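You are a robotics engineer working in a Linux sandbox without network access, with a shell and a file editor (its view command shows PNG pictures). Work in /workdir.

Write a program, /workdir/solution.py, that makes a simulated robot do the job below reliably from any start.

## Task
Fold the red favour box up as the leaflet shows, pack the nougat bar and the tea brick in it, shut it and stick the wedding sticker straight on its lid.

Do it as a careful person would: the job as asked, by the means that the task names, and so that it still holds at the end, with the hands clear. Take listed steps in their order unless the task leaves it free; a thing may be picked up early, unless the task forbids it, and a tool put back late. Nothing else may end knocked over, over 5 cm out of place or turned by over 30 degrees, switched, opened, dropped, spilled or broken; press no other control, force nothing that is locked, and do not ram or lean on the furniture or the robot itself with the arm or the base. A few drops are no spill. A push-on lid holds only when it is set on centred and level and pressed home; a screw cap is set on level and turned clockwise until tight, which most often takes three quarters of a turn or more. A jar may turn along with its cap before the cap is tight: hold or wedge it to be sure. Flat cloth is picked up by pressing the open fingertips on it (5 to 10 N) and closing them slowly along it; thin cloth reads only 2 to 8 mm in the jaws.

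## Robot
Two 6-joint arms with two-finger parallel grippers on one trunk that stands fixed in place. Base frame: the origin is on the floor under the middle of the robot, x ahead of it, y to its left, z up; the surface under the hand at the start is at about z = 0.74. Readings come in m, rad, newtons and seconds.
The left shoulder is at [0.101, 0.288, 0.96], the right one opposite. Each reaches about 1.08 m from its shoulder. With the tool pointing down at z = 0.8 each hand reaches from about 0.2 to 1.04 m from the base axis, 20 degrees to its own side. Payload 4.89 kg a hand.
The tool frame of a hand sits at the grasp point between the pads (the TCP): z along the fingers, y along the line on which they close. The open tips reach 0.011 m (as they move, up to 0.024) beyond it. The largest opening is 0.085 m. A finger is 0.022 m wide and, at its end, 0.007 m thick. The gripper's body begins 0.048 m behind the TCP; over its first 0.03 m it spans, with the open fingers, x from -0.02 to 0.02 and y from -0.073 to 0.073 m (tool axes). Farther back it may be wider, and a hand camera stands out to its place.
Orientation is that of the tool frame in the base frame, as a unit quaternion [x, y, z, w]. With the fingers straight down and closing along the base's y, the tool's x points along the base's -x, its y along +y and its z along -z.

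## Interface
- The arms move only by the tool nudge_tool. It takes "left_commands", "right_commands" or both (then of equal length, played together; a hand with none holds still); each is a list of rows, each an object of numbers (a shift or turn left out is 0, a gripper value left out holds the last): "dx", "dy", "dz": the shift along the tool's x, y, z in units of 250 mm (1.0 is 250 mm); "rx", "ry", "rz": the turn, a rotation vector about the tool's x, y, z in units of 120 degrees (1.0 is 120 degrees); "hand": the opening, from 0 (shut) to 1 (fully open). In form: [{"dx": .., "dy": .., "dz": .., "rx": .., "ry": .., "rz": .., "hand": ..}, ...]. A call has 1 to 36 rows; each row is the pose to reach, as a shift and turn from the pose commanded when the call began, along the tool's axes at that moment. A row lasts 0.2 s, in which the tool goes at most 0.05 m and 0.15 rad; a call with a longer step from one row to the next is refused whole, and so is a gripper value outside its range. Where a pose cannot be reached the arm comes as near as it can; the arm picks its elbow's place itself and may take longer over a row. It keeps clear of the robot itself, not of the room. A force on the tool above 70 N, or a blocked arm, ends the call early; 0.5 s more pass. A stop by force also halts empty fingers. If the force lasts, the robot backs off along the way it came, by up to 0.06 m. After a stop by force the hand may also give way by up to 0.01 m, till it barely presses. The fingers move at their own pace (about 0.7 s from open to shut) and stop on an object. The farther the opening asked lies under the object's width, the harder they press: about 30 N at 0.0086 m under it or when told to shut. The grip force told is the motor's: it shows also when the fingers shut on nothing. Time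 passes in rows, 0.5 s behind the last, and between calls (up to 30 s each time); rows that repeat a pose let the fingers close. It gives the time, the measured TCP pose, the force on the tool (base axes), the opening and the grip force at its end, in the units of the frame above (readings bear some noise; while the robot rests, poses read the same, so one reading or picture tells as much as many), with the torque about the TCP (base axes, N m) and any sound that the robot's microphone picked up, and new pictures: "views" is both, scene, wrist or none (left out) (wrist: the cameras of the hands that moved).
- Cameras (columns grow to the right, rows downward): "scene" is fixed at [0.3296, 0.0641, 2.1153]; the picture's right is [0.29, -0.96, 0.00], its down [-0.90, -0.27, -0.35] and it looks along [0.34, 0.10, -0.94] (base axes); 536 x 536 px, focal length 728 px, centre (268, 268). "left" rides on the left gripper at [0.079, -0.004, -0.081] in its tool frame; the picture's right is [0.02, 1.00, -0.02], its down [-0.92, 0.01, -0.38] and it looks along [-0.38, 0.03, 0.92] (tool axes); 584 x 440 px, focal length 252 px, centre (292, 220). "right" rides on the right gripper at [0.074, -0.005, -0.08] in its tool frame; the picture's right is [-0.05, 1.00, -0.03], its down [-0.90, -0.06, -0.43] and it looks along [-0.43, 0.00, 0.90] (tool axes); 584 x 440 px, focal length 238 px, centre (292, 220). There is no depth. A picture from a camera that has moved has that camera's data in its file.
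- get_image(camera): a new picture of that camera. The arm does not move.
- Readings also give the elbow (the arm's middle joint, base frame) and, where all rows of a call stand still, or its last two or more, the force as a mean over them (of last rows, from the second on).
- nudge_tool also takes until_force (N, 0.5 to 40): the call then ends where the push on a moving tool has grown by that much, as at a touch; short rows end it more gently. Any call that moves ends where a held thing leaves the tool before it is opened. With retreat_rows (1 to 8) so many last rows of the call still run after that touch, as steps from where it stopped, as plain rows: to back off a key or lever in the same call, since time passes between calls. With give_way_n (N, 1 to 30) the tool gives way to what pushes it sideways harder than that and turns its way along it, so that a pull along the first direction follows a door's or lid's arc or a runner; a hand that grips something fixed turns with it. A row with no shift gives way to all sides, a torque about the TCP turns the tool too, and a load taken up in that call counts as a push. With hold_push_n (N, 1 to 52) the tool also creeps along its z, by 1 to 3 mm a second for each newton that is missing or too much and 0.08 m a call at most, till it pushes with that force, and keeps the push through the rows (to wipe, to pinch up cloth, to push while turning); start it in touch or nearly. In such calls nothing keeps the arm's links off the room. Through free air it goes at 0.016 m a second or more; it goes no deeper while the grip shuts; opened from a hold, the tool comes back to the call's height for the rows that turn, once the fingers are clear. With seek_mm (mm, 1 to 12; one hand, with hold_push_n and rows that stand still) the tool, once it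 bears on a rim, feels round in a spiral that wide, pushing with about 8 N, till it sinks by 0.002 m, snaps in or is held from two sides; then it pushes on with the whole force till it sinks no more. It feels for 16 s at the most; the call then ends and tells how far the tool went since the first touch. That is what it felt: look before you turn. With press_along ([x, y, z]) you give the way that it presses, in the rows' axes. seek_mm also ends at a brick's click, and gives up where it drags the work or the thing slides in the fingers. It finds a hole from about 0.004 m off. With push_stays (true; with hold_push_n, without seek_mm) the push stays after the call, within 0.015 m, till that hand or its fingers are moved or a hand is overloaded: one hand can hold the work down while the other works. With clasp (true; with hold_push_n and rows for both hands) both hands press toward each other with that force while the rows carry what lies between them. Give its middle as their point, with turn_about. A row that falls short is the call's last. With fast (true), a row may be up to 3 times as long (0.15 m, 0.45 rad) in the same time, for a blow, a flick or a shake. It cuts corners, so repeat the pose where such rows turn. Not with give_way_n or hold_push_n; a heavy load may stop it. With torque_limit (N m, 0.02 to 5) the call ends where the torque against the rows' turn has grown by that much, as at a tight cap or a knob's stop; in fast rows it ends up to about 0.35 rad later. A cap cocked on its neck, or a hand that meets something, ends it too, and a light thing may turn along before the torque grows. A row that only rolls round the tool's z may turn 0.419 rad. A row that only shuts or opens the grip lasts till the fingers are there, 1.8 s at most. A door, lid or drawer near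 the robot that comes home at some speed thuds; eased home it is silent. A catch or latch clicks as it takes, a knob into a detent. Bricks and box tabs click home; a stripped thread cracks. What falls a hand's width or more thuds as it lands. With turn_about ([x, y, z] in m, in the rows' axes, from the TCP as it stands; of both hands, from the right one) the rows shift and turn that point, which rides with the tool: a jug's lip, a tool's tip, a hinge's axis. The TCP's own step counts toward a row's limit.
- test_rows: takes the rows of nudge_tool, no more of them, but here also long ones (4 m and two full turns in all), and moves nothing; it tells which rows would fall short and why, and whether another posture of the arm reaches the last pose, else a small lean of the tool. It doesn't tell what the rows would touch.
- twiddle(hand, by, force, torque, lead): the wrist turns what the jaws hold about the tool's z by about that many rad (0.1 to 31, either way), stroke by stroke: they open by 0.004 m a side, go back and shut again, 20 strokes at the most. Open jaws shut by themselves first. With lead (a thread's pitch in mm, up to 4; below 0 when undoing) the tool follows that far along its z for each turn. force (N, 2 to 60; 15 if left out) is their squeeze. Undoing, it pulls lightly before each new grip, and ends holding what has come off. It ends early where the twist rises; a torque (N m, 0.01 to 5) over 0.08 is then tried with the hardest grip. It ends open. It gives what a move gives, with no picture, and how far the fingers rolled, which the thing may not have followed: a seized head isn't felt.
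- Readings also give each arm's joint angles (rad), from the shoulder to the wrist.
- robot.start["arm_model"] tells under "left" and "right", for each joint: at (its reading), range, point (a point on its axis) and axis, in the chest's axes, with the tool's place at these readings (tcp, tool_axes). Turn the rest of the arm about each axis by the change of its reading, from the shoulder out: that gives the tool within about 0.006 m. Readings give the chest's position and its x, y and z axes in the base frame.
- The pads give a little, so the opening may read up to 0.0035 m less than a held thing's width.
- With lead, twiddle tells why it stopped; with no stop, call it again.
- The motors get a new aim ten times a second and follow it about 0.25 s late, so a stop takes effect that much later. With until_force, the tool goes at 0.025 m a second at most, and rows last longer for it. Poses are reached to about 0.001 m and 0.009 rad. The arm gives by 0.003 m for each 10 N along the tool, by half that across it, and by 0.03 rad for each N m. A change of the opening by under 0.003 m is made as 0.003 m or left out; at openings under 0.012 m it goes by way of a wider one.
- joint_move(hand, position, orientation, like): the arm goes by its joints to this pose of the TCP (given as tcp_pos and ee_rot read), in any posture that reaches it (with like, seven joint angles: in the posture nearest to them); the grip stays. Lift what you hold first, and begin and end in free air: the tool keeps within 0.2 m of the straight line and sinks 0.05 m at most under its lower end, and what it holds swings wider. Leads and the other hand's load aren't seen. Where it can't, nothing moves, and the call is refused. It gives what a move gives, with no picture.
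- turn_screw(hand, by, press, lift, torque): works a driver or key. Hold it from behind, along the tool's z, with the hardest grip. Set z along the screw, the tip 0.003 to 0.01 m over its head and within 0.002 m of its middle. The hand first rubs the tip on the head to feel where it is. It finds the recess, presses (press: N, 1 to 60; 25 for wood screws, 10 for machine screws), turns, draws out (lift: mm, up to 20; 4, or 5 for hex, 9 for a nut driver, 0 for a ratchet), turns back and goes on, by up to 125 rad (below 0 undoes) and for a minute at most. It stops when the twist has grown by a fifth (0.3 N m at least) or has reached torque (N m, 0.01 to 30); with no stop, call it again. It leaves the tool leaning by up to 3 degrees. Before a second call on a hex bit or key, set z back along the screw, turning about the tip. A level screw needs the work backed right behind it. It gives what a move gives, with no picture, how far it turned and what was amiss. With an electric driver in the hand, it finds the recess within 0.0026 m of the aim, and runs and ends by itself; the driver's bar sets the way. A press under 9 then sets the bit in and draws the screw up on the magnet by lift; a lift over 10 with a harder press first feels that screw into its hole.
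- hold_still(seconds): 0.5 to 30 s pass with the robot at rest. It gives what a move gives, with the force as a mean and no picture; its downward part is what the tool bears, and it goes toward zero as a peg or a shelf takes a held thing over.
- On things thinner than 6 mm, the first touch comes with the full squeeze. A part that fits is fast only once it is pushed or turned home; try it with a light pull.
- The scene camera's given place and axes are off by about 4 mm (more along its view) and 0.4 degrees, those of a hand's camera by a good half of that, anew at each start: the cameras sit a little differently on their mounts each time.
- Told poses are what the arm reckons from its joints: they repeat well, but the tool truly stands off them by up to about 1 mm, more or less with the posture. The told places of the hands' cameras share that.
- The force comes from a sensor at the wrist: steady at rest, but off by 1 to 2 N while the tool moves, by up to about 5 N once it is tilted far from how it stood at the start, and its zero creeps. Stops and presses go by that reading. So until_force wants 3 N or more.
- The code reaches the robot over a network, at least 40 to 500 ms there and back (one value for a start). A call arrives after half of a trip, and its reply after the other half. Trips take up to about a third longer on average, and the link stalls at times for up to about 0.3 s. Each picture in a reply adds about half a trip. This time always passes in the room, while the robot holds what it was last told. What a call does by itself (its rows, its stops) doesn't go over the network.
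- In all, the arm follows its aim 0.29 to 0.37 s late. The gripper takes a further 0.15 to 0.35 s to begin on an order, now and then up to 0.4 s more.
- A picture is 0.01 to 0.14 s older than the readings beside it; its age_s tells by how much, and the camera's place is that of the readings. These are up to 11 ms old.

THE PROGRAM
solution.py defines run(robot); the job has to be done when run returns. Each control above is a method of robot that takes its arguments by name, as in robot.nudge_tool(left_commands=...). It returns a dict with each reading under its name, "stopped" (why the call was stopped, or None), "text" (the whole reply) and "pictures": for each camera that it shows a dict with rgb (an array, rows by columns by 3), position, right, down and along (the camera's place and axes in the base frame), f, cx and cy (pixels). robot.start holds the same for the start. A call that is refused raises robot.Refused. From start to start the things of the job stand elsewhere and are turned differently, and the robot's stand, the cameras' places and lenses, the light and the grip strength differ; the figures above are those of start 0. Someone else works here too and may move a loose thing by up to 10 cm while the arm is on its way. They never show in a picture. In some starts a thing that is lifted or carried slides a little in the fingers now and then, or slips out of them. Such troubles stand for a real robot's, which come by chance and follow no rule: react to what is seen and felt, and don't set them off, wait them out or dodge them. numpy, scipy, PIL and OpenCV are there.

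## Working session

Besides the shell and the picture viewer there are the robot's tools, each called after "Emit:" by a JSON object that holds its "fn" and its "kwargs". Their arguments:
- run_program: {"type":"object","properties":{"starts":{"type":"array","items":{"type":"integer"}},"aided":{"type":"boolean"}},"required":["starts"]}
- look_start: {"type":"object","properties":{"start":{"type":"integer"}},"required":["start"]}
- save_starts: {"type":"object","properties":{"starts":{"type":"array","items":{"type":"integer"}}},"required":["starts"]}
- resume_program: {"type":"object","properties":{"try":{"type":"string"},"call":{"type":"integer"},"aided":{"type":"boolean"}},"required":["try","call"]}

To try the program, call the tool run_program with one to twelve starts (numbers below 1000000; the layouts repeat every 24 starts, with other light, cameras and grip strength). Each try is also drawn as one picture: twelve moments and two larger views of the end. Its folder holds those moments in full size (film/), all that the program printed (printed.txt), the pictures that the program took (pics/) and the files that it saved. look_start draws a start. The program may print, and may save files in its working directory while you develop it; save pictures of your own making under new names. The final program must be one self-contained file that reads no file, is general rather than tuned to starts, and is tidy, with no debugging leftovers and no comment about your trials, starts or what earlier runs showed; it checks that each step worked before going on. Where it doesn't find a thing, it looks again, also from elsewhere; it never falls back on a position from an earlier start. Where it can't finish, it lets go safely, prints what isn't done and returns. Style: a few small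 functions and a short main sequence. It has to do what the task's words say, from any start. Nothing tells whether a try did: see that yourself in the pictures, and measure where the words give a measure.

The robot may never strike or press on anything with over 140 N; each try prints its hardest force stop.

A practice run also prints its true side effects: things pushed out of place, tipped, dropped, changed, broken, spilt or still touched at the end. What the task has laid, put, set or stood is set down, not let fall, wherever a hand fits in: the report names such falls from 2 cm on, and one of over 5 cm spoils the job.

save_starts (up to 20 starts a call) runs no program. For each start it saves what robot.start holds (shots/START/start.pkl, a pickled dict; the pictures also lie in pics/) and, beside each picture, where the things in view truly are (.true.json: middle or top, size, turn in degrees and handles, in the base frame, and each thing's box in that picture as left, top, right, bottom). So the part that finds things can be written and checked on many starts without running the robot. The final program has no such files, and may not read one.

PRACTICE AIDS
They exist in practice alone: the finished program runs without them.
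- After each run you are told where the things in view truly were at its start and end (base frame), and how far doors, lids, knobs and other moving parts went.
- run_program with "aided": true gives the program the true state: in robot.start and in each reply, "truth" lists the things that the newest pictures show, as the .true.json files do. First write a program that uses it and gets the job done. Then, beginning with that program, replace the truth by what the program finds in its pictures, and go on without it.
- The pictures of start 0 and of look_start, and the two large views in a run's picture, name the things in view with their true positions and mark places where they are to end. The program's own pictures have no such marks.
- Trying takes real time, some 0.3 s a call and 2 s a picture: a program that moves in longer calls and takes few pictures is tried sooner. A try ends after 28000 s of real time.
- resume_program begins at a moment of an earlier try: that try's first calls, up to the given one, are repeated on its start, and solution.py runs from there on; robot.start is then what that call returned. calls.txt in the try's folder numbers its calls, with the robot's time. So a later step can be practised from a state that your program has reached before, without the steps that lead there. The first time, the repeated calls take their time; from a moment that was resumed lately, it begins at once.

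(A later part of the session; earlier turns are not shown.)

```bash
cd /workdir && cat src/d_fold.py
```

```text
def bear_on(hand, frame, place, axes, gap, force):
    """Comes down on this place and keeps pressing on it."""
    hand.move(frame, (place + 30 * Z, axes, gap), (place + 15 * Z,))
    check(hand.touch(frame, -25 * Z, 4), 'the card is not under the hand')
    hand.press(force)


def let_go(hand, frame, height):
    hand.shift(frame, 20 * Z, step=10)
    hand.shift(frame, (height - hand.tip(frame)[2]) * Z)


def hold_side_flap(job, side, spin):
    box, hand = job.box, job.hand[side]
    place, axes = np.array([0, side * (box.L / 2 + box.H + 28), CARD]), tool(spin, 0, side * 6)
    hand.move(box, (place + [-10, 0, 107], axes, 55))
    bear_on(hand, box, place, axes, 55, 45)


def hold_floor(job, side):
    box, hand = job.box, job.hand[side]
    place, axes = np.array([35 - box.W / 2, side * (box.L / 2 - 72), CARD]), tool(0, -8, side * 8)
    hand.move(box, ((-40, side * 120, 100), axes, 0), ((-32, place[1], 100),))
    bear_on(hand, box, place, axes, 0, 35)


def grip_side(job, side):
    box, hand = job.box, job.hand[side]
    place = np.array([32 - box.W / 2, side * (box.L / 2 - 3.5), box.H - 18])
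    hand.move(box, (place + 50 * Z, tool(0, -25), 34))
    hand.move(box, (place,), (None, None, 0), *[STILL] * 5, step=12)
    check(6 < hand.width < 13, 'the side wall is not between the fingers')


def hold_rim(job, side, force=40):
    """Bears on the outer edge of a side wall, clear of the lid and of what goes into the box."""
    box, hand = job.box, job.hand[side]
    place = np.array([-14, side * (box.L / 2 + 5), box.H])
    hand.move(box, (place + [0, side * 30, 60], tool(-90 * side, 0, side * 25), 44), (place + 12 * Z,))
    check(hand.touch(box, -20 * Z), 'the rim is not under the hand')
    hand.press(force, box.axes @ [0, -side * .2, 0])


def stand_by(job, side):
    """The open hand waits over its end of the box, from where its camera sees the walls."""
    job.hand[side].move(job.box, ((-20, side * (job.box.L / 2 + 45), 125), tool(0, -10, side * 10), 85))


def leave_box(job, side):
    box, hand = job.box, job.hand[side]
    if 2 < hand.width < 14:
        hand.grip(26)
    let_go(hand, box, box.H + 40)
    hand.move(box, ((-30, side * (box.L / 2 + 65), 120),))
    stand_by(job, side)


def change_hands(job, side):
    leave_box(job, -side)
    job.look()
    grip_side(job, side)


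def nearer_hand(job):
    return max(SIDES, key=lambda side: job.hand[side].slack(job.box, 130 * X, tool()) + 20 * side)


def lift_flap(box, hand, crease, outward, length, axes, force):
    """The shut fingers bear on the flap's cut edge and carry it up round its crease."""
    def ray(angle):
        return outward * cos(angle) + Z * sin(angle)

    edge = crease + outward * (length + 11)
    hand.move(box, (edge - 20 * outward + 45 * Z, axes, 0), (edge - 20 * outward + 12 * Z,))
    hand.touch(box, -11 * Z)
    level = np.clip(hand.tip(box)[2] - 2.3, 0, 2) * Z
    hand.move(box, (edge - 20 * outward + 7 * Z,), (edge + 6 * outward + 7 * Z,), (edge + 6 * outward + level,), step=7)
    hand.move(box, (edge + 5 * outward + level,))
    hand.touch(box, -18 * outward, 3.5)
    hand.touch(box, -5 * Z, 6)
    hand.push(box, -ray(10), force, *[STILL] * 8, push_stays=True)
    centre = hand.tip(box) - length * outward
    for first, last, step in ((0, 12, 1.5), (12, 32, 3), (32, 54, 4), (54, 74, 4)):
        arc = [(centre + length * ray(angle),) for angle in span(first, last, step)[1:]]
        hand.push(box, -ray((first + last) / 2), force, *arc, push_stays=True)
        if np.linalg.norm(hand.tip(box) - centre) < length - 22:
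            break
    hand.wait(2)
    hand.shift(box, 20 * Z + 3 * outward)


def pinch(hand, box, *way):
    hand.move(box, *way, (None, None, 0), *[STILL] * 6, step=10)
    check(.8 < hand.width < 6, 'the card is not between the fingers')


def take_front_wall(job, side):
    """Lifts the front wall off the table and takes hold of it."""
    box, hand = job.box, job.hand[side]
    other, place = job.hand[-side], np.array([box.W / 2 - 37, side * 15, CARD])
    for _ in range(3):
        bear_on(other, box, place, other.within_reach(box, place, tool(90 * side, 0, -side * 35)), 50, 52)
        job.look()
        if np.linalg.norm(other.tip(box) - place) < 10:
            break
        let_go(other, box, 50)
    crease = np.array([-box.W / 2, side * 26, 0])
    hand.move(box, (crease + [-box.H, side * 60, 90], tool(), 0))
    for force in (16, 20, 24, 24):
        lift_flap(box, hand, crease, -X, box.H, tool(), force)
        hand.move(box, (crease + [-38, 0, box.H + 15], tool(-90 * side, 0, side * 15), 60))
        if job.angle(('wall', FRONT), 35) > 20:
            return pinch(hand, box, (crease + [-38, 0, 22],), (crease + [-25, 0, 22],), (crease + (box.H - 22) * Z,))
    raise Trouble('the front wall does not come up')


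def reach_lacking(job, spot, first):
    """By how much the farthest moves of the folding would fall short with the blank at this spot."""
    L, W, H = job.box.L, job.box.W, job.box.H
    poses = [(-first, (W / 2 + H + 38, -first * 110, 95), tool(0, 0, -first * 35)),
             (first, (W / 2 + .8 * (H + W) + 20, first * (L / 2 + 15), 125), tool(0, -15, first * 42)),
             (first, (.85 * W, first * 26, W + H - 25), tool(0, 0, first * 15)), (LEFT, (-20, 0, 90), tool(0, 10))]
    poses += [(side, (W / 2 + 32, side * (L / 2 + 65), 70), tool(0, 0, side * 52)) for side in SIDES]
    return sum(2 * max(15 - job.hand[side].slack(spot, tip, axes), 0) for side, tip, axes in poses)


def crowding(spot, things, areas):
    """How far the things come into these areas (near x, far x, half width) about the spot."""
    x, y, _ = spot.local([thing.outline() for thing in things]).T
    depths = [np.minimum(np.minimum(x - near, far - x), wide - abs(y)) for near, far, wide in areas]
    return np.maximum(np.max(depths, axis=(0, 1)), 0).sum()


def best_spot(job):
    """Where the blank lies well on the table, in reach of both hands and clear of the other things."""
    box, edge, (L, W, H) = job.box, job.edge, (job.box.L, job.box.W, job.box.H)
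    sticker, bars = job.sticker(), job.loose_bars(2)
    feeder = Block(sticker.world(40 * X), sticker.yaw, np.add(FEEDER, 10 * X))
    blank = [(-W / 2, W / 2, L / 2 + 2 * H + 8), (-W / 2 - 20, 1.5 * W + H - 20, L / 2 + 47), (0, 1.5 * W + 2 * H - 9, L / 2 - 16)]
    fingers = [(-25, 25, L / 2 + H + 105), (0, W / 2 + 55, L / 2 + 80)] + [(a - 10, b + 10, c + 10) for a, b, c in blank]
    hands = [(-70, 70, L / 2 + 2 * H + 80), (0, W / 2 + 100, L / 2 + 190), (0, W / 2 + H + 80, 200), (0, 2 * (W + H) - 40, L / 2 + 30)]
    corners = [(-W / 2 + back, side * y, 0) for side in SIDES for back, y in ((0, L / 2), (30, L / 2 + 2 * H))]
    depth, across, _ = edge.local(box.origin)

    def cost(spot):
        halfway = Frame((spot.origin + box.origin) / 2, (spot.yaw + box.yaw) / 2)
        return (3 * max(32 - edge.local(spot.world(corners))[:, 0].min(), 0) + 2 * crowding(spot, [feeder], hands)
                + 3 * crowding(spot, bars, fingers) + crowding(halfway, [feeder, *bars], blank)
                + .03 * np.linalg.norm(spot.origin - box.origin) + .05 * abs(spot.yaw - box.yaw))

    spots = [Frame(edge.world([x, across + y, 0]), edge.yaw + turn) for x in span(depth + 10, W / 2 + 28, 12)
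             for y in span(-240, 240, 15) for turn in span(-24, 24, 3)]
    best = (np.inf,)
    for least, spot in sorted(zip(map(cost, spots), spots), key=lambda entry: entry[0]):
        if least >= best[0]:
            break
        for first in SIDES:
            holding = max(-job.hand[-first].slack(box, W / 4 * X, tool(0, 0, -first * 35)), 0)
            best = min(best, (least + reach_lacking(job, spot, first) + holding, spot, first), key=lambda entry: entry[0])
    return best[1:]


def slide_blank(job, side, spot):
    """Draws the blank to the spot by its front wall."""
    box, hand, other = job.box, job.hand[side], job.hand[-side]
    let_go(other, box, 30)
    aside = (40, -side * 70, 70)
    other.move(box, (aside, other.within_reach(box, aside, other.axes(box)), 0))
    other.move(spot, ((0, -side * 240, 130), tool(0, -10, -side * 20)))
    tip, axes = hand.tip(box), hand.axes(box)
    hand.shift(box, 3 * Z)
    hand.move(spot, (tip + 3 * Z, axes), (tip,), step=10, turn=2.5)
    box.origin, box.yaw = spot.origin, spot.yaw
    box.folds['wall', FRONT] = 90
    job.look(('wall', FRONT))


def break_back_crease(job, side):
    """Swings the floor up by the front wall while the lid is held down, and lays it back."""
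    box, hand, other = job.box, job.hand[side], job.hand[-side]
    centre, x = hand.tip(box) + box.W * X, box.W / 2 + box.H + 38

    def swing(first, last):
        hand.move(box, *[(centre + box.W * (Z * sin(angle) - X * cos(angle)),) for angle in span(first, last, 5)])

    other.move(box, ((x - 50, -side * 90, 110), tool(0, -10, -side * 30), 0), ((x, -side * 60, 80), tool(-90 * side, -5, -side * 35)))
    bear_on(other, box, np.array([x, -side * 60, CARD]), tool(-90 * side, 0, -side * 35), 0, 30)
    swing(0, 110)
    hand.wait(5)
    swing(110, 65)
    let_go(other, box, 40)
    other.move(box, ((x, -side * 110, 95),), ((x - 40, -side * 190, 130),))
    swing(65, 0)


def wall_point(box, end, angle, y, radius=None):
    """Where the shut fingertips are when they bear on the outside of a long wall."""
    radius = radius or box.H - 11
    return np.array([end * (box.W / 2 + 11 + radius * cos(angle) + 1.5 * sin(angle)), y,
                     CARD + radius * sin(angle) - 1.5 * cos(angle)])


def overfold_wall(job, hand, end, way):
    """Presses a long wall far past upright, and farther if it springs back too much."""
    box, angle = job.box, 148
    for _ in range(3):
        arc = [(wall_point(box, end, a, hand.side * 35),) for a in span(133, angle, 3)]
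        hand.move(box, *way[1:], *arc, step=12)
        for _ in range(5):
            miss = hand.tip(box)[2] - arc[-1][0][2] if hand.force(box)[2] < 45 else 0
            hand.move(box, (hand.tip(box) - .9 * miss * Z,), *[STILL] * 4)
        hand.move(box, *way[::-1], step=15)
        rest = job.angle(('wall', end), 85)
        if rest > 84 or angle == 162:
            break
        angle = min(angle + (87 - rest) / .6, 162)
    check(75 < rest < 100, 'a long wall does not stay upright')


def raise_back_wall(job, side):
    box, hand = job.box, job.hand[side]
    edge, radius = side * (box.L / 2 - 16), box.H + box.W + 5

    def under_lid(angle, short=0):
        lean = np.interp(angle, [40, 90], [-15, 0])
        axes = tool(0, lean, side * np.interp(angle, [50, 90], [42, 55]))
        place = box.W / 2 * X + radius * (X * cos(angle) + Z * sin(angle)) + rot(Y, lean) @ [11, edge, -15]
        return place + axes[:, 2] * (25 - short), axes, 0

    check(job.angle(('wall', BACK), 55) > 38, 'the back wall does not come up')
    hand.move(box, under_lid(35, 70), *map(under_lid, span(35, 108, 5)), (wall_point(box, BACK, 108, edge, 140),))
    way = [(wall_point(box, BACK, angle, edge), tool(0, 0, side * 55)) for angle in (65, 108, 120, 133)]
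    overfold_wall(job, hand, BACK, [*way, (wall_point(box, BACK, 133, side * 35), tool(0, 0, side * 25))])
    behind = box.W / 2 + 55
    hand.move(box, ((behind, edge, 70),), ((behind, edge + side * 30, 90),), ((behind - 5, side * 180, 110),), step=15)


def raise_front_wall(job, side):
    box, hand = job.box, job.hand[side]
    before = -box.W / 2 - 75
    way = [(wall_point(box, FRONT, angle, side * 35),) for angle in span(50, 133, 12)]
    hand.move(box, ((-40, side * 190, 100), tool(0, -10, side * 15)), ((before, side * 35, 90),),
              ((before, side * 35, 15), tool(0, 0, side * 10)), way[0])
    overfold_wall(job, hand, FRONT, way)
    hand.shift(box, 55 * Z)


def fold_long_walls(job, side, spot):
    """One hand folds, the other keeps the blank down; that one is left on its side flap."""
    box, hand = job.box, job.hand[side]
    take_front_wall(job, side)
    slide_blank(job, side, spot)
    break_back_crease(job, side)
    job.hand[-side].move(box, ((0, -side * (box.L / 2 + box.H + 28), 110), tool(0, 0, -side * 10)))
    hold_side_flap(job, -side, 90 * side)
    hand.grip(70)
    hand.move(box, (hand.tip(box) + [-20, 0, 50],), ((0, side * 190, 150), tool(0, -10, side * 45), 0))
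    raise_back_wall(job, side)
    raise_front_wall(job, side)


def turn_front_ear(job, side):
    """Takes the ear between the fingers and turns it in about its crease."""
    box, hand = job.box, job.hand[side]

    def at(angle, gap=4.5, lift=0):
        turn = rot(Y, box.folds['wall', FRONT] - 91) @ rot(Z, -side * angle)
        crease = np.array([-box.W / 2, side * (box.L / 2 - 3.5), lift])
        return crease + turn @ [0, side * (.45 * box.W - 13), box.H - 27], turn @ tool(90 * side), gap

    now = box.folds['ear', FRONT, side]
    hand.move(box, at(now, 44, 55), at(now, 44), at(now), *[STILL] * 4, *map(at, span(now, 140, 8)), *[STILL] * 15)
    hand.move(box, *map(at, span(140, 82, 8)), at(82, 16), STILL, STILL, at(82, 16, 60))


def sweep_back_ear(job, side):
    """The shut fingers pass under the lid's wing, come behind the ear and sweep it round."""
    box, hand = job.box, job.hand[side]
    way = [((box.W / 2 + x, side * (box.L / 2 - 3.5 + y), z), tool(0, lean_x, side * lean_y), 0)
           for x, y, z, lean_x, lean_y in [
               (-30, 72, 75, 0, 48), (32, 62, 42, 0, 48), (32, 26, 15, 0, 50), (0, 28, 15, -3, 50),
               (-20, 26, 16, -10, 49), (-34, 16, 20, -16, 42), (-38, 4, 22, -20, 30), (-38, -12, 20, -20, 25),
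               (-34, -23, 15, -21, 20), (-28, -30, 11, -23, 15)]]
    hand.move(box, ((-50, side * (box.L / 2 + 40), 110), tool(0, -5, side * 25), 0), *way[:3])
    hand.move(box, *way[3:], *[STILL] * 20, step=6)
    hand.move(box, *way[-2:4:-1], ((0, side * (box.L / 2 + 40), 50),), step=15)


def fold_ears(job, side):
    stand_by(job, side)
    job.box.folds.update({('ear', end, side): -12 for end in ENDS})
    for end, fold in ((FRONT, turn_front_ear), (BACK, sweep_back_ear)):
        job.angle(('ear', end, side), -10)
        for _ in range(3):
            fold(job, side)
            stand_by(job, side)
            if job.angle(('ear', end, side), 50, 80) > 60:
                break
        check(job.box.folds['ear', end, side] > 45, 'an ear does not stay folded in')


def raise_outer_wall(job, side):
    """Lifts the end of the side flap, takes hold of it and pulls the outer wall upright."""
    box, hand, out = job.box, job.hand[side], side * Y
    crease = out * (box.L / 2 + box.H + 3.4)
    for force in (13, 17, 20, 20):
        hand.move(box, (crease + 40 * out + 110 * Z, tool(-90 * side), 0))
        lift_flap(box, hand, crease, out, box.H + 1, tool(-90 * side), force)
        hand.move(box, (crease + 44 * out + (box.H + 15) * Z, tool(), 70))
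        if job.angle(('inner', side), 35) > 20:
            break
    else:
        raise Trouble('a side flap does not come up')
    pinch(hand, box, (crease + 44 * out + 16 * Z, tool(0, 0, side * 20)), (crease + 26 * out + 20 * Z,),
          (crease + 3 * out + (box.H - 20) * Z, tool(0, -6)))
    centre = hand.tip(box) - box.H * out
    hand.move(box, *[(centre + box.H * (out * cos(angle) + Z * sin(angle)),) for angle in span(0, 86, 5)], *[STILL] * 15)
    hand.grip(50)
    hand.shift(box, 40 * Z + 20 * out)
    box.folds.update({('outer', side): 48, ('rim', side): 2, ('inner', side): 34})


def crease_rim(job, side):
    """Tips the inner wall over into the box and presses the rim between the two walls flat."""
    box, hand = job.box, job.hand[side]

    def at(out, up):
        return (-6, side * (box.L / 2 + out + 11), box.H + up), tool(-90 * side, -12), 0

    hand.move(box, at(95, 70), at(95, 10))
    hand.move(box, at(50, 0), at(20, 16), at(-4, 22), at(-14, 14), step=10)
    hand.push(box, -Z, 35, *[STILL] * 5, push_stays=True)
    hand.push(box, -Z, 35, (hand.tip(box) - side * 7 * Y,), *[STILL] * 20, step=1.5, push_stays=True)
    job.rep('pressed', 's' + hand.name[0], [side])
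    hand.move(box, at(-15, 10), at(0, 20), at(60, 20), step=10)


def roll_inner_wall(job, side):
    """Straddles both walls of the side and shuts them on the ears."""
    box, hand, high = job.box, job.hand[side], job.box.H - 14

    def at(angle, radius, lean, gap, short=0):
        axes = tool(0, -7, side * lean)
        outside = np.array([3, side * (box.L / 2 + radius * cos(angle) + 2), 1.5 + radius * sin(angle)])
        return outside - side * axes[:, 1] * max(gap, 11) / 2 - short * axes[:, 2], axes, gap

    hand.move(box, at(42, high, 45, 55, 50), STILL)
    hand.move(box, at(45, high, 45, 55), at(60, high, 45, 55), at(75, high, 38, 54), at(89, high, 25, 52),
              at(90, high - 3, 0, 52), at(90, high - 16, 0, 48), at(90, 22, 0, 36), STILL, step=5, turn=4)
    for wide in (30, 20, 20, 20):
        hand.move(box, at(90, 14.5, 0, wide), STILL, STILL, STILL, step=3)
        hand.move(box, at(90, 15.5, 0, 14), at(90, 16.5, 0, 10), at(90, 22.5, 0, 10), step=.5)
        job.rep('shut', 's' + hand.name[0], [side])
        if hand.width < 11.5:
            return
    raise Trouble('an inner wall does not go down')


def press_tabs_home(job, side):
    """While the fingers keep the two walls together, the hand leans till its palm presses the rim down."""
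    box, hand = job.box, job.hand[side]
    for gap in (10, 8.5, 11):
        hand.move(box, ((box.W / 2 - 26, hand.tip(box)[1] + .15 * hand.force(box)[1], box.H - 30), tool(0, -40), gap), step=3, turn=4)
        hand.push(box, -Z, 50, *[STILL] * 12, push_stays=True)
        job.rep('palm', 's' + hand.name[0], [side])
        if hand.clicks >= 2:
            break
    check(hand.clicks, 'the tabs of a side wall do not click home')
    hand.shift(box, 4 * Z)
    hand.grip(24)
    hand.push(box, -Z, 50, *[STILL] * 15)
    job.rep('open', 's' + hand.name[0], [side])
    hand.shift(box, 60 * Z - 30 * X)


def fold_side(job, side):
    box = job.box
    leave_box(job, side)
    hold_floor(job, -side)
    job.look()
    raise_outer_wall(job, side)
    let_go(job.hand[-side], box, 110)
    if ('outer', -side) in box.folds:
        grip_side(job, -side)
    else:
        hold_side_flap(job, -side, 90 * side)
    job.look(('outer', side), ('inner', side))
    job.hand[side].clicks = 0
    crease_rim(job, side)
    roll_inner_wall(job, side)
    press_tabs_home(job, side)
    stand_by(job, side)
    box.folds.update({(flap, side): 90 for flap in ('outer', 'rim', 'inner')})
    box.folds.update({flap: 90 for end in ENDS for flap in (('wall', end), ('ear', end, side))})
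    check(job.angle(('outer', side), 70, 20) > 84, 'a side wall does not hold')


def sweep_wing(job, side, depth):
    """The shut fingers come behind the wing and sweep it round till it nearly lies on the lid."""
    box, hand = job.box, job.hand[side]
    way = [((box.W / 2 + x, side * (box.L / 2 - 10.4 + y), box.H + 2.5 + z), tool(0, lean_x, side * lean_y), 0)
           for x, y, z, lean_x, lean_y in [
               (-58, 85, 52, 0, 50), (30, 80, 50, 0, 50), (30, 32, 32, 0, 50), (0, 32, 32, -3, 50),
               (-24, 28, 32, -10, 48), (-38, 14, 34, -16, 44), (-40, 0, 36, -20, 40), (-38, -14, 36, -24, 35),
               (-30, -28, 36, -28, 25), (depth - 19, -36, 36, -30, 15)]]
    hand.move(box, *way[:3])
    hand.move(box, *way[3:], *[STILL] * 20, step=6)
    job.rep('held', 'slr', [side])
    hand.move(box, *way[-2:4:-1], ((0, side * (box.L / 2 + 40), box.H + 50),), step=15)


def fold_wing(job, side):
    depth = -6
    for _ in range(3):
        sweep_wing(job, side, depth)
        stand_by(job, side)
        rest = job.angle(('wing', side), 60, 70)
        if rest > 87:
            return
        depth = min(depth + (91 - rest), 6)
    check(rest > 80, 'a wing of the lid does not stay folded')


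def lid_point(box, lid, tuck, radius, off=0):
    """A point on the tuck flap, or off its outer face, at these angles of the lid and the flap."""
    def ray(angle):
        return Z * cos(angle) - X * sin(angle)

    return [box.W / 2, 0, box.H + 2.5] + (box.W - 3) * ray(lid) + radius * ray(lid + tuck) + off * ray(lid + tuck - 90)


def fold_tuck_flap(job, side):
    """Holds the tuck flap and bends it forward while the lid leans back, out of the way of the packing."""
    box, hand = job.box, job.hand[side]

    def at(part, gap=0, off=0):
        lid, tuck = -68 * part, 112 * part
        return lid_point(box, lid, tuck, box.H - 32 + off) + side * 20 * Y, tool(-90 * side, -lid - tuck, side * 20), gap

    hand.move(box, ((-20, side * 120, 280), at(0)[1], 70), at(0, 70, 45))
    pinch(hand, box, at(0, 70))
    hand.move(box, *map(at, span(0, 1, .05)), *[STILL] * 15)
    hand.move(box, *map(at, span(1, .58, .07)), at(.58, 30), STILL, STILL, at(.58, 30, 50))
    box.folds.update({'lid': -35, 'tuck': 62})
    hand.move(box, ((-30, side * 150, 230), tool(0, -15, side * 10)))
    stand_by(job, side)
    job.look('lid', 'tuck')
    check(box.folds['tuck'] > 45, 'the tuck flap does not stay folded')


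def fold_box(job):
    box, hands = job.box, job.hand
    spot, first = best_spot(job)
    fold_long_walls(job, first, spot)
    fold_ears(job, first)
    hold_side_flap(job, first, -90 * first)
    let_go(hands[-first], box, 110)
    fold_ears(job, -first)
    fold_side(job, first)
    fold_side(job, -first)
    fold_wing(job, -first)
    change_hands(job, -first)
    fold_wing(job, first)
    side = nearer_hand(job)
    if side != first:
        change_hands(job, first)
    fold_tuck_flap(job, side)
    leave_box(job, -side)


def tuck_lid_in(job, side):
    """Straddles the lid and its tuck flap, guides the flap in behind the front wall and presses the lid down."""
    box, hand = job.box, job.hand[side]

    def at(lid, tuck):
        radius = min(box.H - 24, (box.W - 3) * cos(lid) - 7)
        lean = np.interp(lid, [-30, 0, 20, 54, 64, 75], [15, 0, 0, 20, 20, 12])
        front, across, normal = lid_point(box, lid, tuck, radius, 2.5), rot(Y, -lean) @ X, rot(Y, -lid) @ X
        gap = (lid_point(box, lid, 0, 0, 1.5) - front) @ normal / (across @ normal) if lid > 0 else radius + 2
        return front + across * gap / 2 + side * 25 * Y, tool(-90 * side, -lean), gap

    place, axes, gap = at(box.folds['lid'] - 4, box.folds['tuck'] - 17)
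    hand.move(box, ((-30, side * 120, 260), axes, gap), (place + [-20, 0, 55],), (place + 30 * Z,), (place,))
    way = [(-20, 75), (0, 88), (20, 102), (32, 110), (44, 118)]
    hand.move(box, *[at(lid, tuck) for lid, tuck in way if lid > box.folds['lid'] - 4], at(50, 120), step=8)
    job.rep('above', 's' + hand.name[0], [side])
    if not hand.move(box, at(57, 120), at(63, 117), at(69, 111), at(75, 104), step=4, until_force=15):
        job.rep('in', 's' + hand.name[0], [side])
        hand.move(box, ((18 - box.W / 2, side * 25, box.H + 12), tool(-90 * side, 0, side * 5), 50), step=4, until_force=30)
        hand.touch(box, -14 * Z, 10)
        hand.push(box, -Z, 15, *[STILL] * 25)
        job.rep('closed', 's' + hand.name[0], [side])
    hand.shift(box, 85 * Z, step=10)


def shut_lid(job):
    box, side = job.box, nearer_hand(job)
    for _ in range(3):
        job.look('lid', 'tuck')
        hold_rim(job, -side)
        tuck_lid_in(job, side)
        stand_by(job, side)
        leave_box(job, -side)
        box.folds['tuck'] = 80
        if job.angle('lid', 65, 28) > 86:
            return box.folds.update(lid=90, tuck=90)
    raise Trouble('the lid does not stay shut')
```

```bash
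cd /workdir && cat src/e_pack.py dev/spy.py dev/x.py mkd.sh lg.sh last.sh aud.sh off.sh mk.sh
```

```text
def round_the_lid(job, bar, height):
    """The way between the left end of the box and a bar."""
    box = job.box
    (x, y, _), clear = box.local(bar.origin), box.L / 2 + 125
    return [((-35, clear, height),), ((min(x, 170), max(y, clear), height),)]


def pick_bar(job, bar):
    """Takes the bar across its middle; gives the hand's lean along it, or None if the bar has been moved."""
    hand = job.hand[LEFT]
    hand.move(bar, (80 * Z, hand.within_reach(bar, 0 * Z, tool()), 85), (50 * Z,), STILL)
    for near in job.bars_near(bar.origin - bar.size[2] / 2 * Z):
        if np.linalg.norm(near.origin - bar.origin) < 35:
            near.yaw += 180 * round((bar.yaw - near.yaw) / 180)
            axes, (_, wide, high) = hand.within_reach(near, 0 * Z, tool()), near.size
            hand.move(near, ((high / 2 + 15) * Z, axes, wide + 18))
            if not hand.touch(near, -27 * Z, 5):
                hand.move(near, (None, None, wide - 12), *[STILL] * 5)
                hand.shift(near, 30 * Z, step=10)
                return np.degrees(np.arcsin(axes[0, 2]))


def holds_bar(hand):
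    return hand.width > hand.gap + 5


def set_bar_down(job, pitch, x, lean):
    """Carries the bar low to the box's end, over its wall, and lowers it until it meets something."""
    box, hand = job.box, job.hand[LEFT]
    near, far = round_the_lid(job, Frame(hand.tip(WORLD)), hand.tip(box)[2])
    high = hand.tip(box)[2] + box.H - 8
    hand.move(box, far, (*near, tool(-90, 0, pitch)), step=20)
    job.rep('carried', 'l', [1])
    hand.move(box, ((-30, box.L / 2 + 100, high),), ((-30, 0, high), rot(Y, lean) @ tool(-90, 0, pitch)), step=20)
    job.rep('over', 'l', [1])
    if holds_bar(hand):
        hand.move(box, ((x, 0, high - 12),), step=10)
        hand.touch(box, -(box.H + 15) * Z, 7)
        job.rep('down', 'l', [1])
        hand.move(box, (hand.tip(box) + Z, None, hand.width + 7), *[STILL] * 4)
        hand.move(box, ((x + 20 * sin(lean), 0, 50),), ((-25, 0, high),), step=10)


def look_into_box(job):
    """The bars that lie in the box, the hindmost first."""
    box, hand = job.box, job.hand[LEFT]
    hand.move(box, ((-25, -15, box.H + 25), tool(-90, 0, 15), 0), STILL, STILL)
    return sorted(filter(job.in_box, job.bars_near(box.world(CARD * Z))), key=lambda bar: -box.local(bar.origin)[0])


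def slide_bar(job, bar, x):
    """Draws a bar by its top to this place across the box, and to the middle along it."""
    box, hand = job.box, job.hand[LEFT]
    place = box.local(bar.origin) + [-bar.size[1] / 4, 0, bar.size[2] / 2]
    hand.move(box, ((min(place[0], 0), place[1], box.H + 15), tool(-90, -place[0] / 2)), (place + 22 * Z,))
    hand.touch(box, -30 * Z)
    hand.push(box, -Z, 6, *[STILL] * 3, push_stays=True)
    hand.push(box, -Z, 6, ((x - bar.size[1] / 4, 0, hand.tip(box)[2]), tool(-90, 5 - x / 2)), STILL, step=2.5)
    hand.move(box, (hand.tip(box) + 15 * Z,), ((-20, 0, box.H + 20),), step=15)


def pack(job):
    """The first bar is laid in the middle and slid to the back wall; the second is laid in front of it."""
    box, hand, packed = job.box, job.hand[LEFT], []
    job.look()
    hold_rim(job, RIGHT, 15)
    for _ in range(14):
        places = [box.local(bar.origin) for bar in packed]
        astray = [(bar, x) for bar, (x, y, _) in zip(packed, places) if abs(y) > box.L / 2 - 85]
        if len(packed) == 1 and places[0][0] < box.W / 2 - 26:
            slide_bar(job, packed[0], box.W / 2 - 18)
        elif astray:
            slide_bar(job, *astray[0])
        elif len(packed) < 2:
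            stand_by(job, LEFT)
            bar = job.loose_bars(2 - len(packed))[0]
            way = round_the_lid(job, bar, 125)
            hand.move(box, *way)
            pitch = pick_bar(job, bar)
            if holds_bar(hand):
                set_bar_down(job, pitch, *((box.W / 2 - 68, 9 - (box.W - 107) / 2) if packed else (0, 0)))
            else:
                let_go(hand, box, 125)
                hand.move(box, *way[::-1])
        else:
            stand_by(job, LEFT)
            return leave_box(job, RIGHT)
        packed = look_into_box(job)
    raise Trouble('the bars are not both in the box')


def peel_sticker(job):
    """Pinches the end that overhangs the feeder and peels the rest off upward."""
    box, hand = job.box, job.hand[RIGHT]
    for _ in range(4):
        sticker = job.sticker()
        hand.move(sticker, ((-50, 0, 70), tool(45, -25), 85), ((-10, 0, 50), tool(90, -25)), STILL)
        sticker = job.sticker_near(sticker)
        if sticker:
            break
        stand_by(job, RIGHT)
    check(sticker, 'the sticker is not to be seen')
    hand.move(sticker, ((-55, 0, 16), tool(90, -58), 30))
    hand.move(sticker, ((-50, 0, 7),), ((-25, 0, 7),), STILL, (None, None, 0), *[STILL] * 6, step=8)
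    job.rep('pinched', 'r', [-1])
    hand.move(sticker, ((-17, 0, 22), tool(90, -52)), ((-10, 0, 41),), step=2, turn=3)
    hand.move(sticker, ((-15, 0, 75),), step=5)


def stick_on(job):
    """Sets the sticker's far edge on the lid, lays it down, and presses it on all over."""
    box, hand, other = job.box, job.hand[RIGHT], job.hand[LEFT]
    peel_sticker(job)
    job.look()
    spot = Frame(box.world([0, -20, box.H + 1]), box.yaw)
    hand.move(spot, ((-15, 0, 85), tool(90, -66)), step=15)
    hand.move(spot, ((-11, 0, 55),), *[((38 - 62.5 * cos(a), 0, 62.5 * sin(a)),) for a in span(38, 9, 4)], step=5)
    other.move(spot, ((28, 40, 50), other.within_reach(spot, 28 * X, tool(-90, 0, 15)), 0))
    bear_on(other, spot, 28 * X, None, 0, 12)
    hand.move(spot, (hand.tip(spot) + [2, 0, 4], None, 12), STILL, STILL, STILL)
    hand.shift(spot, -33 * X, step=1.5)
    hand.shift(spot, [-20, -120, 90])
    other.shift(spot, 15 * Z)
    for x in (28, 9, -9, -28):
        for y in (-15, 15):
            other.move(spot, ((x, y, 8), other.within_reach(spot, (x, y, 0), tool(-90))), ((x, y, 2),))
            other.push(spot, -Z, 12, *[STILL] * 8)
            other.shift(spot, 12 * Z)
    stand_by(job, LEFT)
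    job.look('lid')


def main(robot):
    job = Job(robot)
    job.survey()
    fold_box(job)
    pack(job)
    shut_lid(job)
    job.hand[RIGHT].move(job.box, ((-150, -230, 150), tool(0, -25), 85))
    stick_on(job)


import pickle, sys, copy, time
np.set_printoptions(precision=1, suppress=True, linewidth=200)
def log(*a, to='log.txt'):
    with open(to, 'a') as f: f.write(' '.join(map(str, a)) + '\n')
NAMES = {'front wall': ('wall', -1), 'back wall': ('wall', 1), 'lid': 'lid', 'tuck flap': 'tuck'}
SHORT = {('wall', -1): 'F', ('wall', 1): 'B', 'lid': 'lid', 'tuck': 'tuck'}
for _n, _s in (('left', 1), ('right', -1)):
    for _k, _f, _a in (('front ear', ('ear', -1), 'fe'), ('back ear', ('ear', 1), 'be'), ('outer wall', ('outer',), 'o'), ('wall top', ('rim',), 't'), ('inner wall', ('inner',), 'i'), ('lid wing', ('wing',), 'w')):
        NAMES[f'{_n} {_k}'] = (*_f, _s); SHORT[(*_f, _s)] = _n[0].upper() + _a
def caller(skip=()):
    f = sys._getframe(2)
    while f.f_code.co_name in ('f', 'nudge', 'move', 'shift', 'touch', 'push', 'press', 'grip', 'wait', 'view', 'look', 'angle', '<listcomp>', *skip): f = f.f_back
    return f'{f.f_code.co_name}:{f.f_lineno}'
class Spy:
    def __init__(s, robot):
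        s.r = robot; s.start = robot.start; s.Refused = robot.Refused; s.n = 0; s.T = {}; s.note(robot.start); s.job = None
    def note(s, o):
        for k in o.get('truth') or []: s.T[k['name'].replace('red favour box ', '')] = dict(k, n=s.n)
    def __getattr__(s, name):
        def f(**kw):
            s.n += 1
            o = getattr(s.r, name)(**kw)
            if o.get('pictures'): s.note(o); s.pic = list(o['pictures'].values())[0]
            st = o.get('stopped') or ''; who = caller()
            if st and TOUCHED not in st and (LOST not in st or 'bar' in who or 'stick' in who): log(f'  #{s.n} {who} stopped:', st[:110])
            for l in o.get('text', '').split('\n'):
                if any(w in l.lower() for w in ('heard', 'short', 'crack')): log(f'  #{s.n} {who}', l[:160])
            if name == 'nudge_tool' and s.job.box:
                h = s.job.hand[1 if 'left_commands' in kw else -1]; h.readings.update(o); B = s.job.box
                log(f'#{s.n} {who}', "%s:%.0f,%.0f,%.1f f%.0f,%.0f,%.0f g%.1f" % (h.name[0], *h.tip(B), *h.force(B), h.width), 'T' * (TOUCHED in st) + 'L' * (LOST in st), to='trace.txt')
            return o
        return f
PlainJob = Job
class Job(PlainJob):
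    FIX = True; TOL = 4
    def __init__(s, robot):
        super().__init__(Spy(robot)); s.robot.job = s; s.kept = []; s.was = {}; s.trueH = None
    def view(s, camera):
        v = super().view(camera); p = s.robot.pic
        s.kept.append(dict({k: p[k] for k in p if k != 'rgb'}, camera=camera, png=cv2.imencode('.png', p['rgb'])[1], hidden=cv2.imencode('.png', v.hidden)[1]))
        return v
    def state(s): return copy.deepcopy(dict(box=vars(s.box) if s.box else None, errors=s.errors, edge=vars(s.edge) if s.edge else None, n=s.robot.n))
    def restore(s, path):
        d = pickle.load(open(path, 'rb'))['after']; s.box = Box(Z, 0, Z); vars(s.box).update(d['box']); s.errors = d['errors']; s.edge = Frame(**d['edge']); s.robot.n = d['n']
        s.hand[1].wait(.5)
        for h in s.hand.values(): h.gap = h.width if h.width > 4 else 0
    def fresh(s, n0): return {k: v for k, v in s.robot.T.items() if v['n'] > n0}
    def record(s, name, fn, *args, **kw):
        s.kept = []; before = s.state(); out = None
        try: out = fn(*args, **kw)
        finally:
            T = s.fresh(before['n'])
            pickle.dump(dict(before=before, after=s.state(), args=[vars(a) if isinstance(a, Frame) else a for a in args], kw=kw, pics=s.kept, T=T, allT=s.robot.T,
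                             hands={d: (h.tip(WORLD), h.axes(WORLD), h.width) for d, h in s.hand.items()}), open(f'{s.robot.n:04d}_{name}.pkl', 'wb'))
        return out, T
    def true_pose(s, T):
        b = T['red favour box']; yaw = (b['yaw'] + 180) % 180 - 90
        if 'left outer wall' in T and 'right outer wall' in T:
            d = np.subtract(T['left outer wall']['pivot'], T['right outer wall']['pivot']); yaw = np.degrees(np.arctan2(-d[0], d[1]))
        return np.array(b['centre']) * 1000 - 1.5 * Z, yaw, b['tilt']
    def changes(s, T, flaps=()):
        now = {NAMES[k]: v['now'] for k, v in T.items() if k in NAMES}
        out = [f'{SHORT[k]}={v:.0f}' for k, v in now.items() if k not in flaps and abs(v - s.was.get(k, 0)) > s.TOL]
        s.was.update({k: v for k, v in now.items() if k in flaps or abs(v - s.was.get(k, 0)) > s.TOL})
        return now, ' '.join(sorted(out))
    def survey(s):
        _, T = s.record('survey', super().survey); B = s.box
        if T:
            o, yaw, _ = s.true_pose(T); P = lambda k: np.array(T[k]['pivot']) * 1000
            H = np.mean([np.linalg.norm(P(a + ' wall top') - P(a + ' outer wall')) for a in ('left', 'right') if a + ' wall top' in T and a + ' outer wall' in T])
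            log('survey err', B.origin - o, f'{B.yaw - yaw:.1f}', 'LWH', np.array([B.L, B.W, B.H]), np.array([B.L, B.W, B.H]) - [*np.array(T['red favour box']['size'][:2]) * 1000, H])
        else: log('survey', B.origin, f'{B.yaw:.1f}', np.array([B.L, B.W, B.H]))
    def look(s, *flaps, **kw):
        B = s.box; was = Frame(B.origin, B.yaw)
        out, T = s.record('look', super().look, *flaps, **kw); now, ch = s.changes(T, flaps); t = []
        d = was.local(B.origin)
        if np.hypot(*d[:2]) > 2.5 or abs(B.yaw - was.yaw) > 1.2: t.append('mv %.0f,%.0f/%.0f' % (*d[:2], B.yaw - was.yaw))
        if 'red favour box' in T:
            o, yaw, tilt = s.true_pose(T); e = -B.local(o); bad = np.hypot(*e[:2]) > 3 or abs(B.yaw - yaw) > 1.6
            if np.hypot(*e[:2]) > 1.5 or abs(B.yaw - yaw) > .9: t.append('err %.1f,%.1f/%.1f' % (*e[:2], B.yaw - yaw) + '!!' * int(bad))
            if tilt or e[2] < -1.6: t.append(f'tilt{tilt}/z{-e[2]:.0f}')
            if bad and s.FIX: B.origin[:2], B.yaw = o[:2], yaw
        for k in flaps:
            bad = k in now and abs(B.folds[k] - now[k]) > 7
            t.append(f'{SHORT[k]}={B.folds[k]:.0f}' + (f'({now[k]:.0f})' if k in now else '') + '!!' * int(bad))
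            if bad and s.FIX: B.folds[k] = now[k]
        if t or ch: log(f'#{s.robot.n}', caller().split(':')[0], *t, '|' * bool(ch), ch)
        return out
    def rep(s, tag, cams='', hands=()):
        n0 = s.robot.n; B = s.box
        if s.robot.T: s.record('rep', lambda tag: [s.view({'s': 'scene', 'l': 'left', 'r': 'right'}[c]) for c in cams], tag)
        T = s.fresh(n0); t = []
        if 'red favour box' in T:
            o, yaw, tilt = s.true_pose(T); e = B.local(o)
            if np.linalg.norm(e) > 2.5 or abs(yaw - B.yaw) > 1.2: t.append('box %.0f,%.0f,%.0f/%.0f/%d' % (*e, yaw - B.yaw, tilt))
        for k in ('nougat bar', 'tea brick', 'wedding sticker'):
            if k in T and np.linalg.norm(np.array(T[k]['centre']) * 1000 - s.hand[hands[0]].tip(WORLD)) < 110 and tag not in ('pressed', 'shut', 'held'):
                t.append('%s %.0f,%.0f,%.0f/%.0f/%d' % (k[0], *B.local(np.array(T[k]['centre']) * 1000), (T[k]['yaw'] - B.yaw) % 180 - 90, T[k]['tilt']))
        log(f' #{s.robot.n}', tag, *["%.0f,%.0f,%.0f f%.0f,%.0f,%.0f g%.0f" % (*h.tip(B), *h.force(B), h.width) for h in (s.hand[d] for d in hands)], *t, s.changes(T)[1])
    def compare(s, what, found, T, names, add=0):
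        for f in found:
            c = [(np.linalg.norm(np.array(T[k]['centre']) * 1000 - f.origin), k) for k in names if k in T] if f else []
            if not c: log(f'#{s.robot.n}', what, f and f.origin.round()); continue
            k = min(c)[1]; e = -f.local(np.array(T[k]['centre']) * 1000); a = (f.yaw - T[k]['yaw'] - add + 90) % 180 - 90
            if np.linalg.norm(e) > (2 if 'near' in what else 9) or abs(a) > (1.2 if 'near' in what else 7): log(f'#{s.robot.n}', what, k[:3], 'err', e, f'{a:.1f}')
    def loose_bars(s, *a):
        out, T = s.record('bars', super().loose_bars, *a); s.compare('bars', out, T, ('nougat bar', 'tea brick')); return out
    def bars_near(s, *a):
        out, T = s.record('barnear', super().bars_near, *a); s.compare('bar near', out or [None], T, ('nougat bar', 'tea brick'))
        if any(map(s.in_box, out)): log('  in box', *[s.box.local(b.origin)[:2].round() for b in out if s.in_box(b)])
        return out
    def sticker(s):
        out, T = s.record('sticker', super().sticker); s.compare('sticker', [out], T, ('wedding sticker',), 90); return out
    def sticker_near(s, *a):
        out, T = s.record('stnear', super().sticker_near, *a); s.compare('sticker near', [out], T, ('wedding sticker',), 90); return out
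def run(robot):
    t0 = time.time()
    try:
        main(robot); log('DONE', round(time.time() - t0))
    except Exception as e:
        import traceback
        log('EXC', repr(e), [f'{f.name}:{f.lineno}' for f in traceback.extract_tb(e.__traceback__)][2:])
def main(robot):
    job=Job(robot); job.restore('/workdir/runs/049_start8/0426_look.pkl'); first=1; box=job.box
    shut_lid(job)
    job.hand[RIGHT].move(job.box, ((-150, -230, 150), tool(0, -25), 85))
    stick_on(job)
#!/bin/bash
# development build: the sources plus the spy
cd /workdir; cat src/[a-e]_*.py dev/spy.py "$@" > solution.py; python3 -m py_compile solution.py
#!/bin/bash
d=${1:-$(/workdir/last.sh)}; echo $d; sed -E 's/ [A-Za-z]+=-?0\.[0-9]\b//g' $d/log.txt
#!/bin/bash
ls -d /workdir/runs/*/ | sort -V | tail -1
#!/bin/bash
cd /workdir; export OMP_NUM_THREADS=1 OPENBLAS_NUM_THREADS=1
./off.sh src/c_sight.py src/d_fold.py src/e_pack.py dev/fake.py <<< 'audit(range(12))' > /tmp/a1 2>&1 & ./off.sh src/c_sight.py src/d_fold.py src/e_pack.py dev/fake.py <<< 'audit(range(12,24))' > /tmp/a2 2>&1; wait; cat /tmp/a1 /tmp/a2
#!/bin/bash
# runs a python snippet (stdin) with the given sources loaded
cd /workdir; ( cat src/a_motion.py src/b_box.py dev/col.py "$@"; echo; echo 'np.set_printoptions(precision=1,suppress=True,linewidth=200)'; cat ) > /tmp/off_$$.py; python3 /tmp/off_$$.py; rm /tmp/off_$$.py
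#!/bin/bash
cd /workdir; cat "$@" > solution.py; python3 -m py_compile solution.py
```

```bash
cd /workdir && ./mkd.sh && ls runs/050*/ | head -30; ls runs/050*/film; (time ./aud.sh) 2>&1 | tail -40
```

```text
0430_look.pkl
0439_rep.pkl
0442_rep.pkl
0447_rep.pkl
0457_look.pkl
0459_sticker.pkl
0461_stnear.pkl
0464_rep.pkl
0469_look.pkl
0508_look.pkl
calls.txt
film
film.png
log.txt
pics
printed.txt
solution.py
trace.txt
00_756s.png
01_796s.png
02_888s.png
03_936s.png
04_939s.png
05_965s.png
06_980s.png
07_997s.png
08_1004s.png
09_1024s.png
10_1103s.png
11_1104s.png
Traceback (most recent call last):
  File "/tmp/off_6642.py", line 1492, in <module>
    audit(range(12))
    ~~~~~^^^^^^^^^^^
  File "/tmp/off_6642.py", line 1488, in audit
    main(n); b = Job.last.box
    ~~~~^^^
  File "/tmp/off_6642.py", line 1423, in main
    pack(job)
    ~~~~^^^^^
  File "/tmp/off_6642.py", line 1365, in pack
    pitch = pick_bar(job, bar)
  File "/tmp/off_6642.py", line 1298, in pick_bar
    for near in job.bars_near(bar.origin - bar.size[2] / 2 * Z):
                ^^^^^^^^^^^^^
AttributeError: 'Job' object has no attribute 'bars_near'. Did you mean: 'bar_near'?
Traceback (most recent call last):
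  File "/tmp/off_6643.py", line 1492, in <module>
    audit(range(12,24))
    ~~~~~^^^^^^^^^^^^^^
  File "/tmp/off_6643.py", line 1488, in audit
    main(n); b = Job.last.box
    ~~~~^^^
  File "/tmp/off_6643.py", line 1423, in main
    pack(job)
    ~~~~^^^^^
  File "/tmp/off_6643.py", line 1365, in pack
    pitch = pick_bar(job, bar)
  File "/tmp/off_6643.py", line 1298, in pick_bar
    for near in job.bars_near(bar.origin - bar.size[2] / 2 * Z):
                ^^^^^^^^^^^^^
AttributeError: 'Job' object has no attribute 'bars_near'. Did you mean: 'bar_near'?

real	0m5.903s
user	0m10.086s
sys	0m0.130s
```

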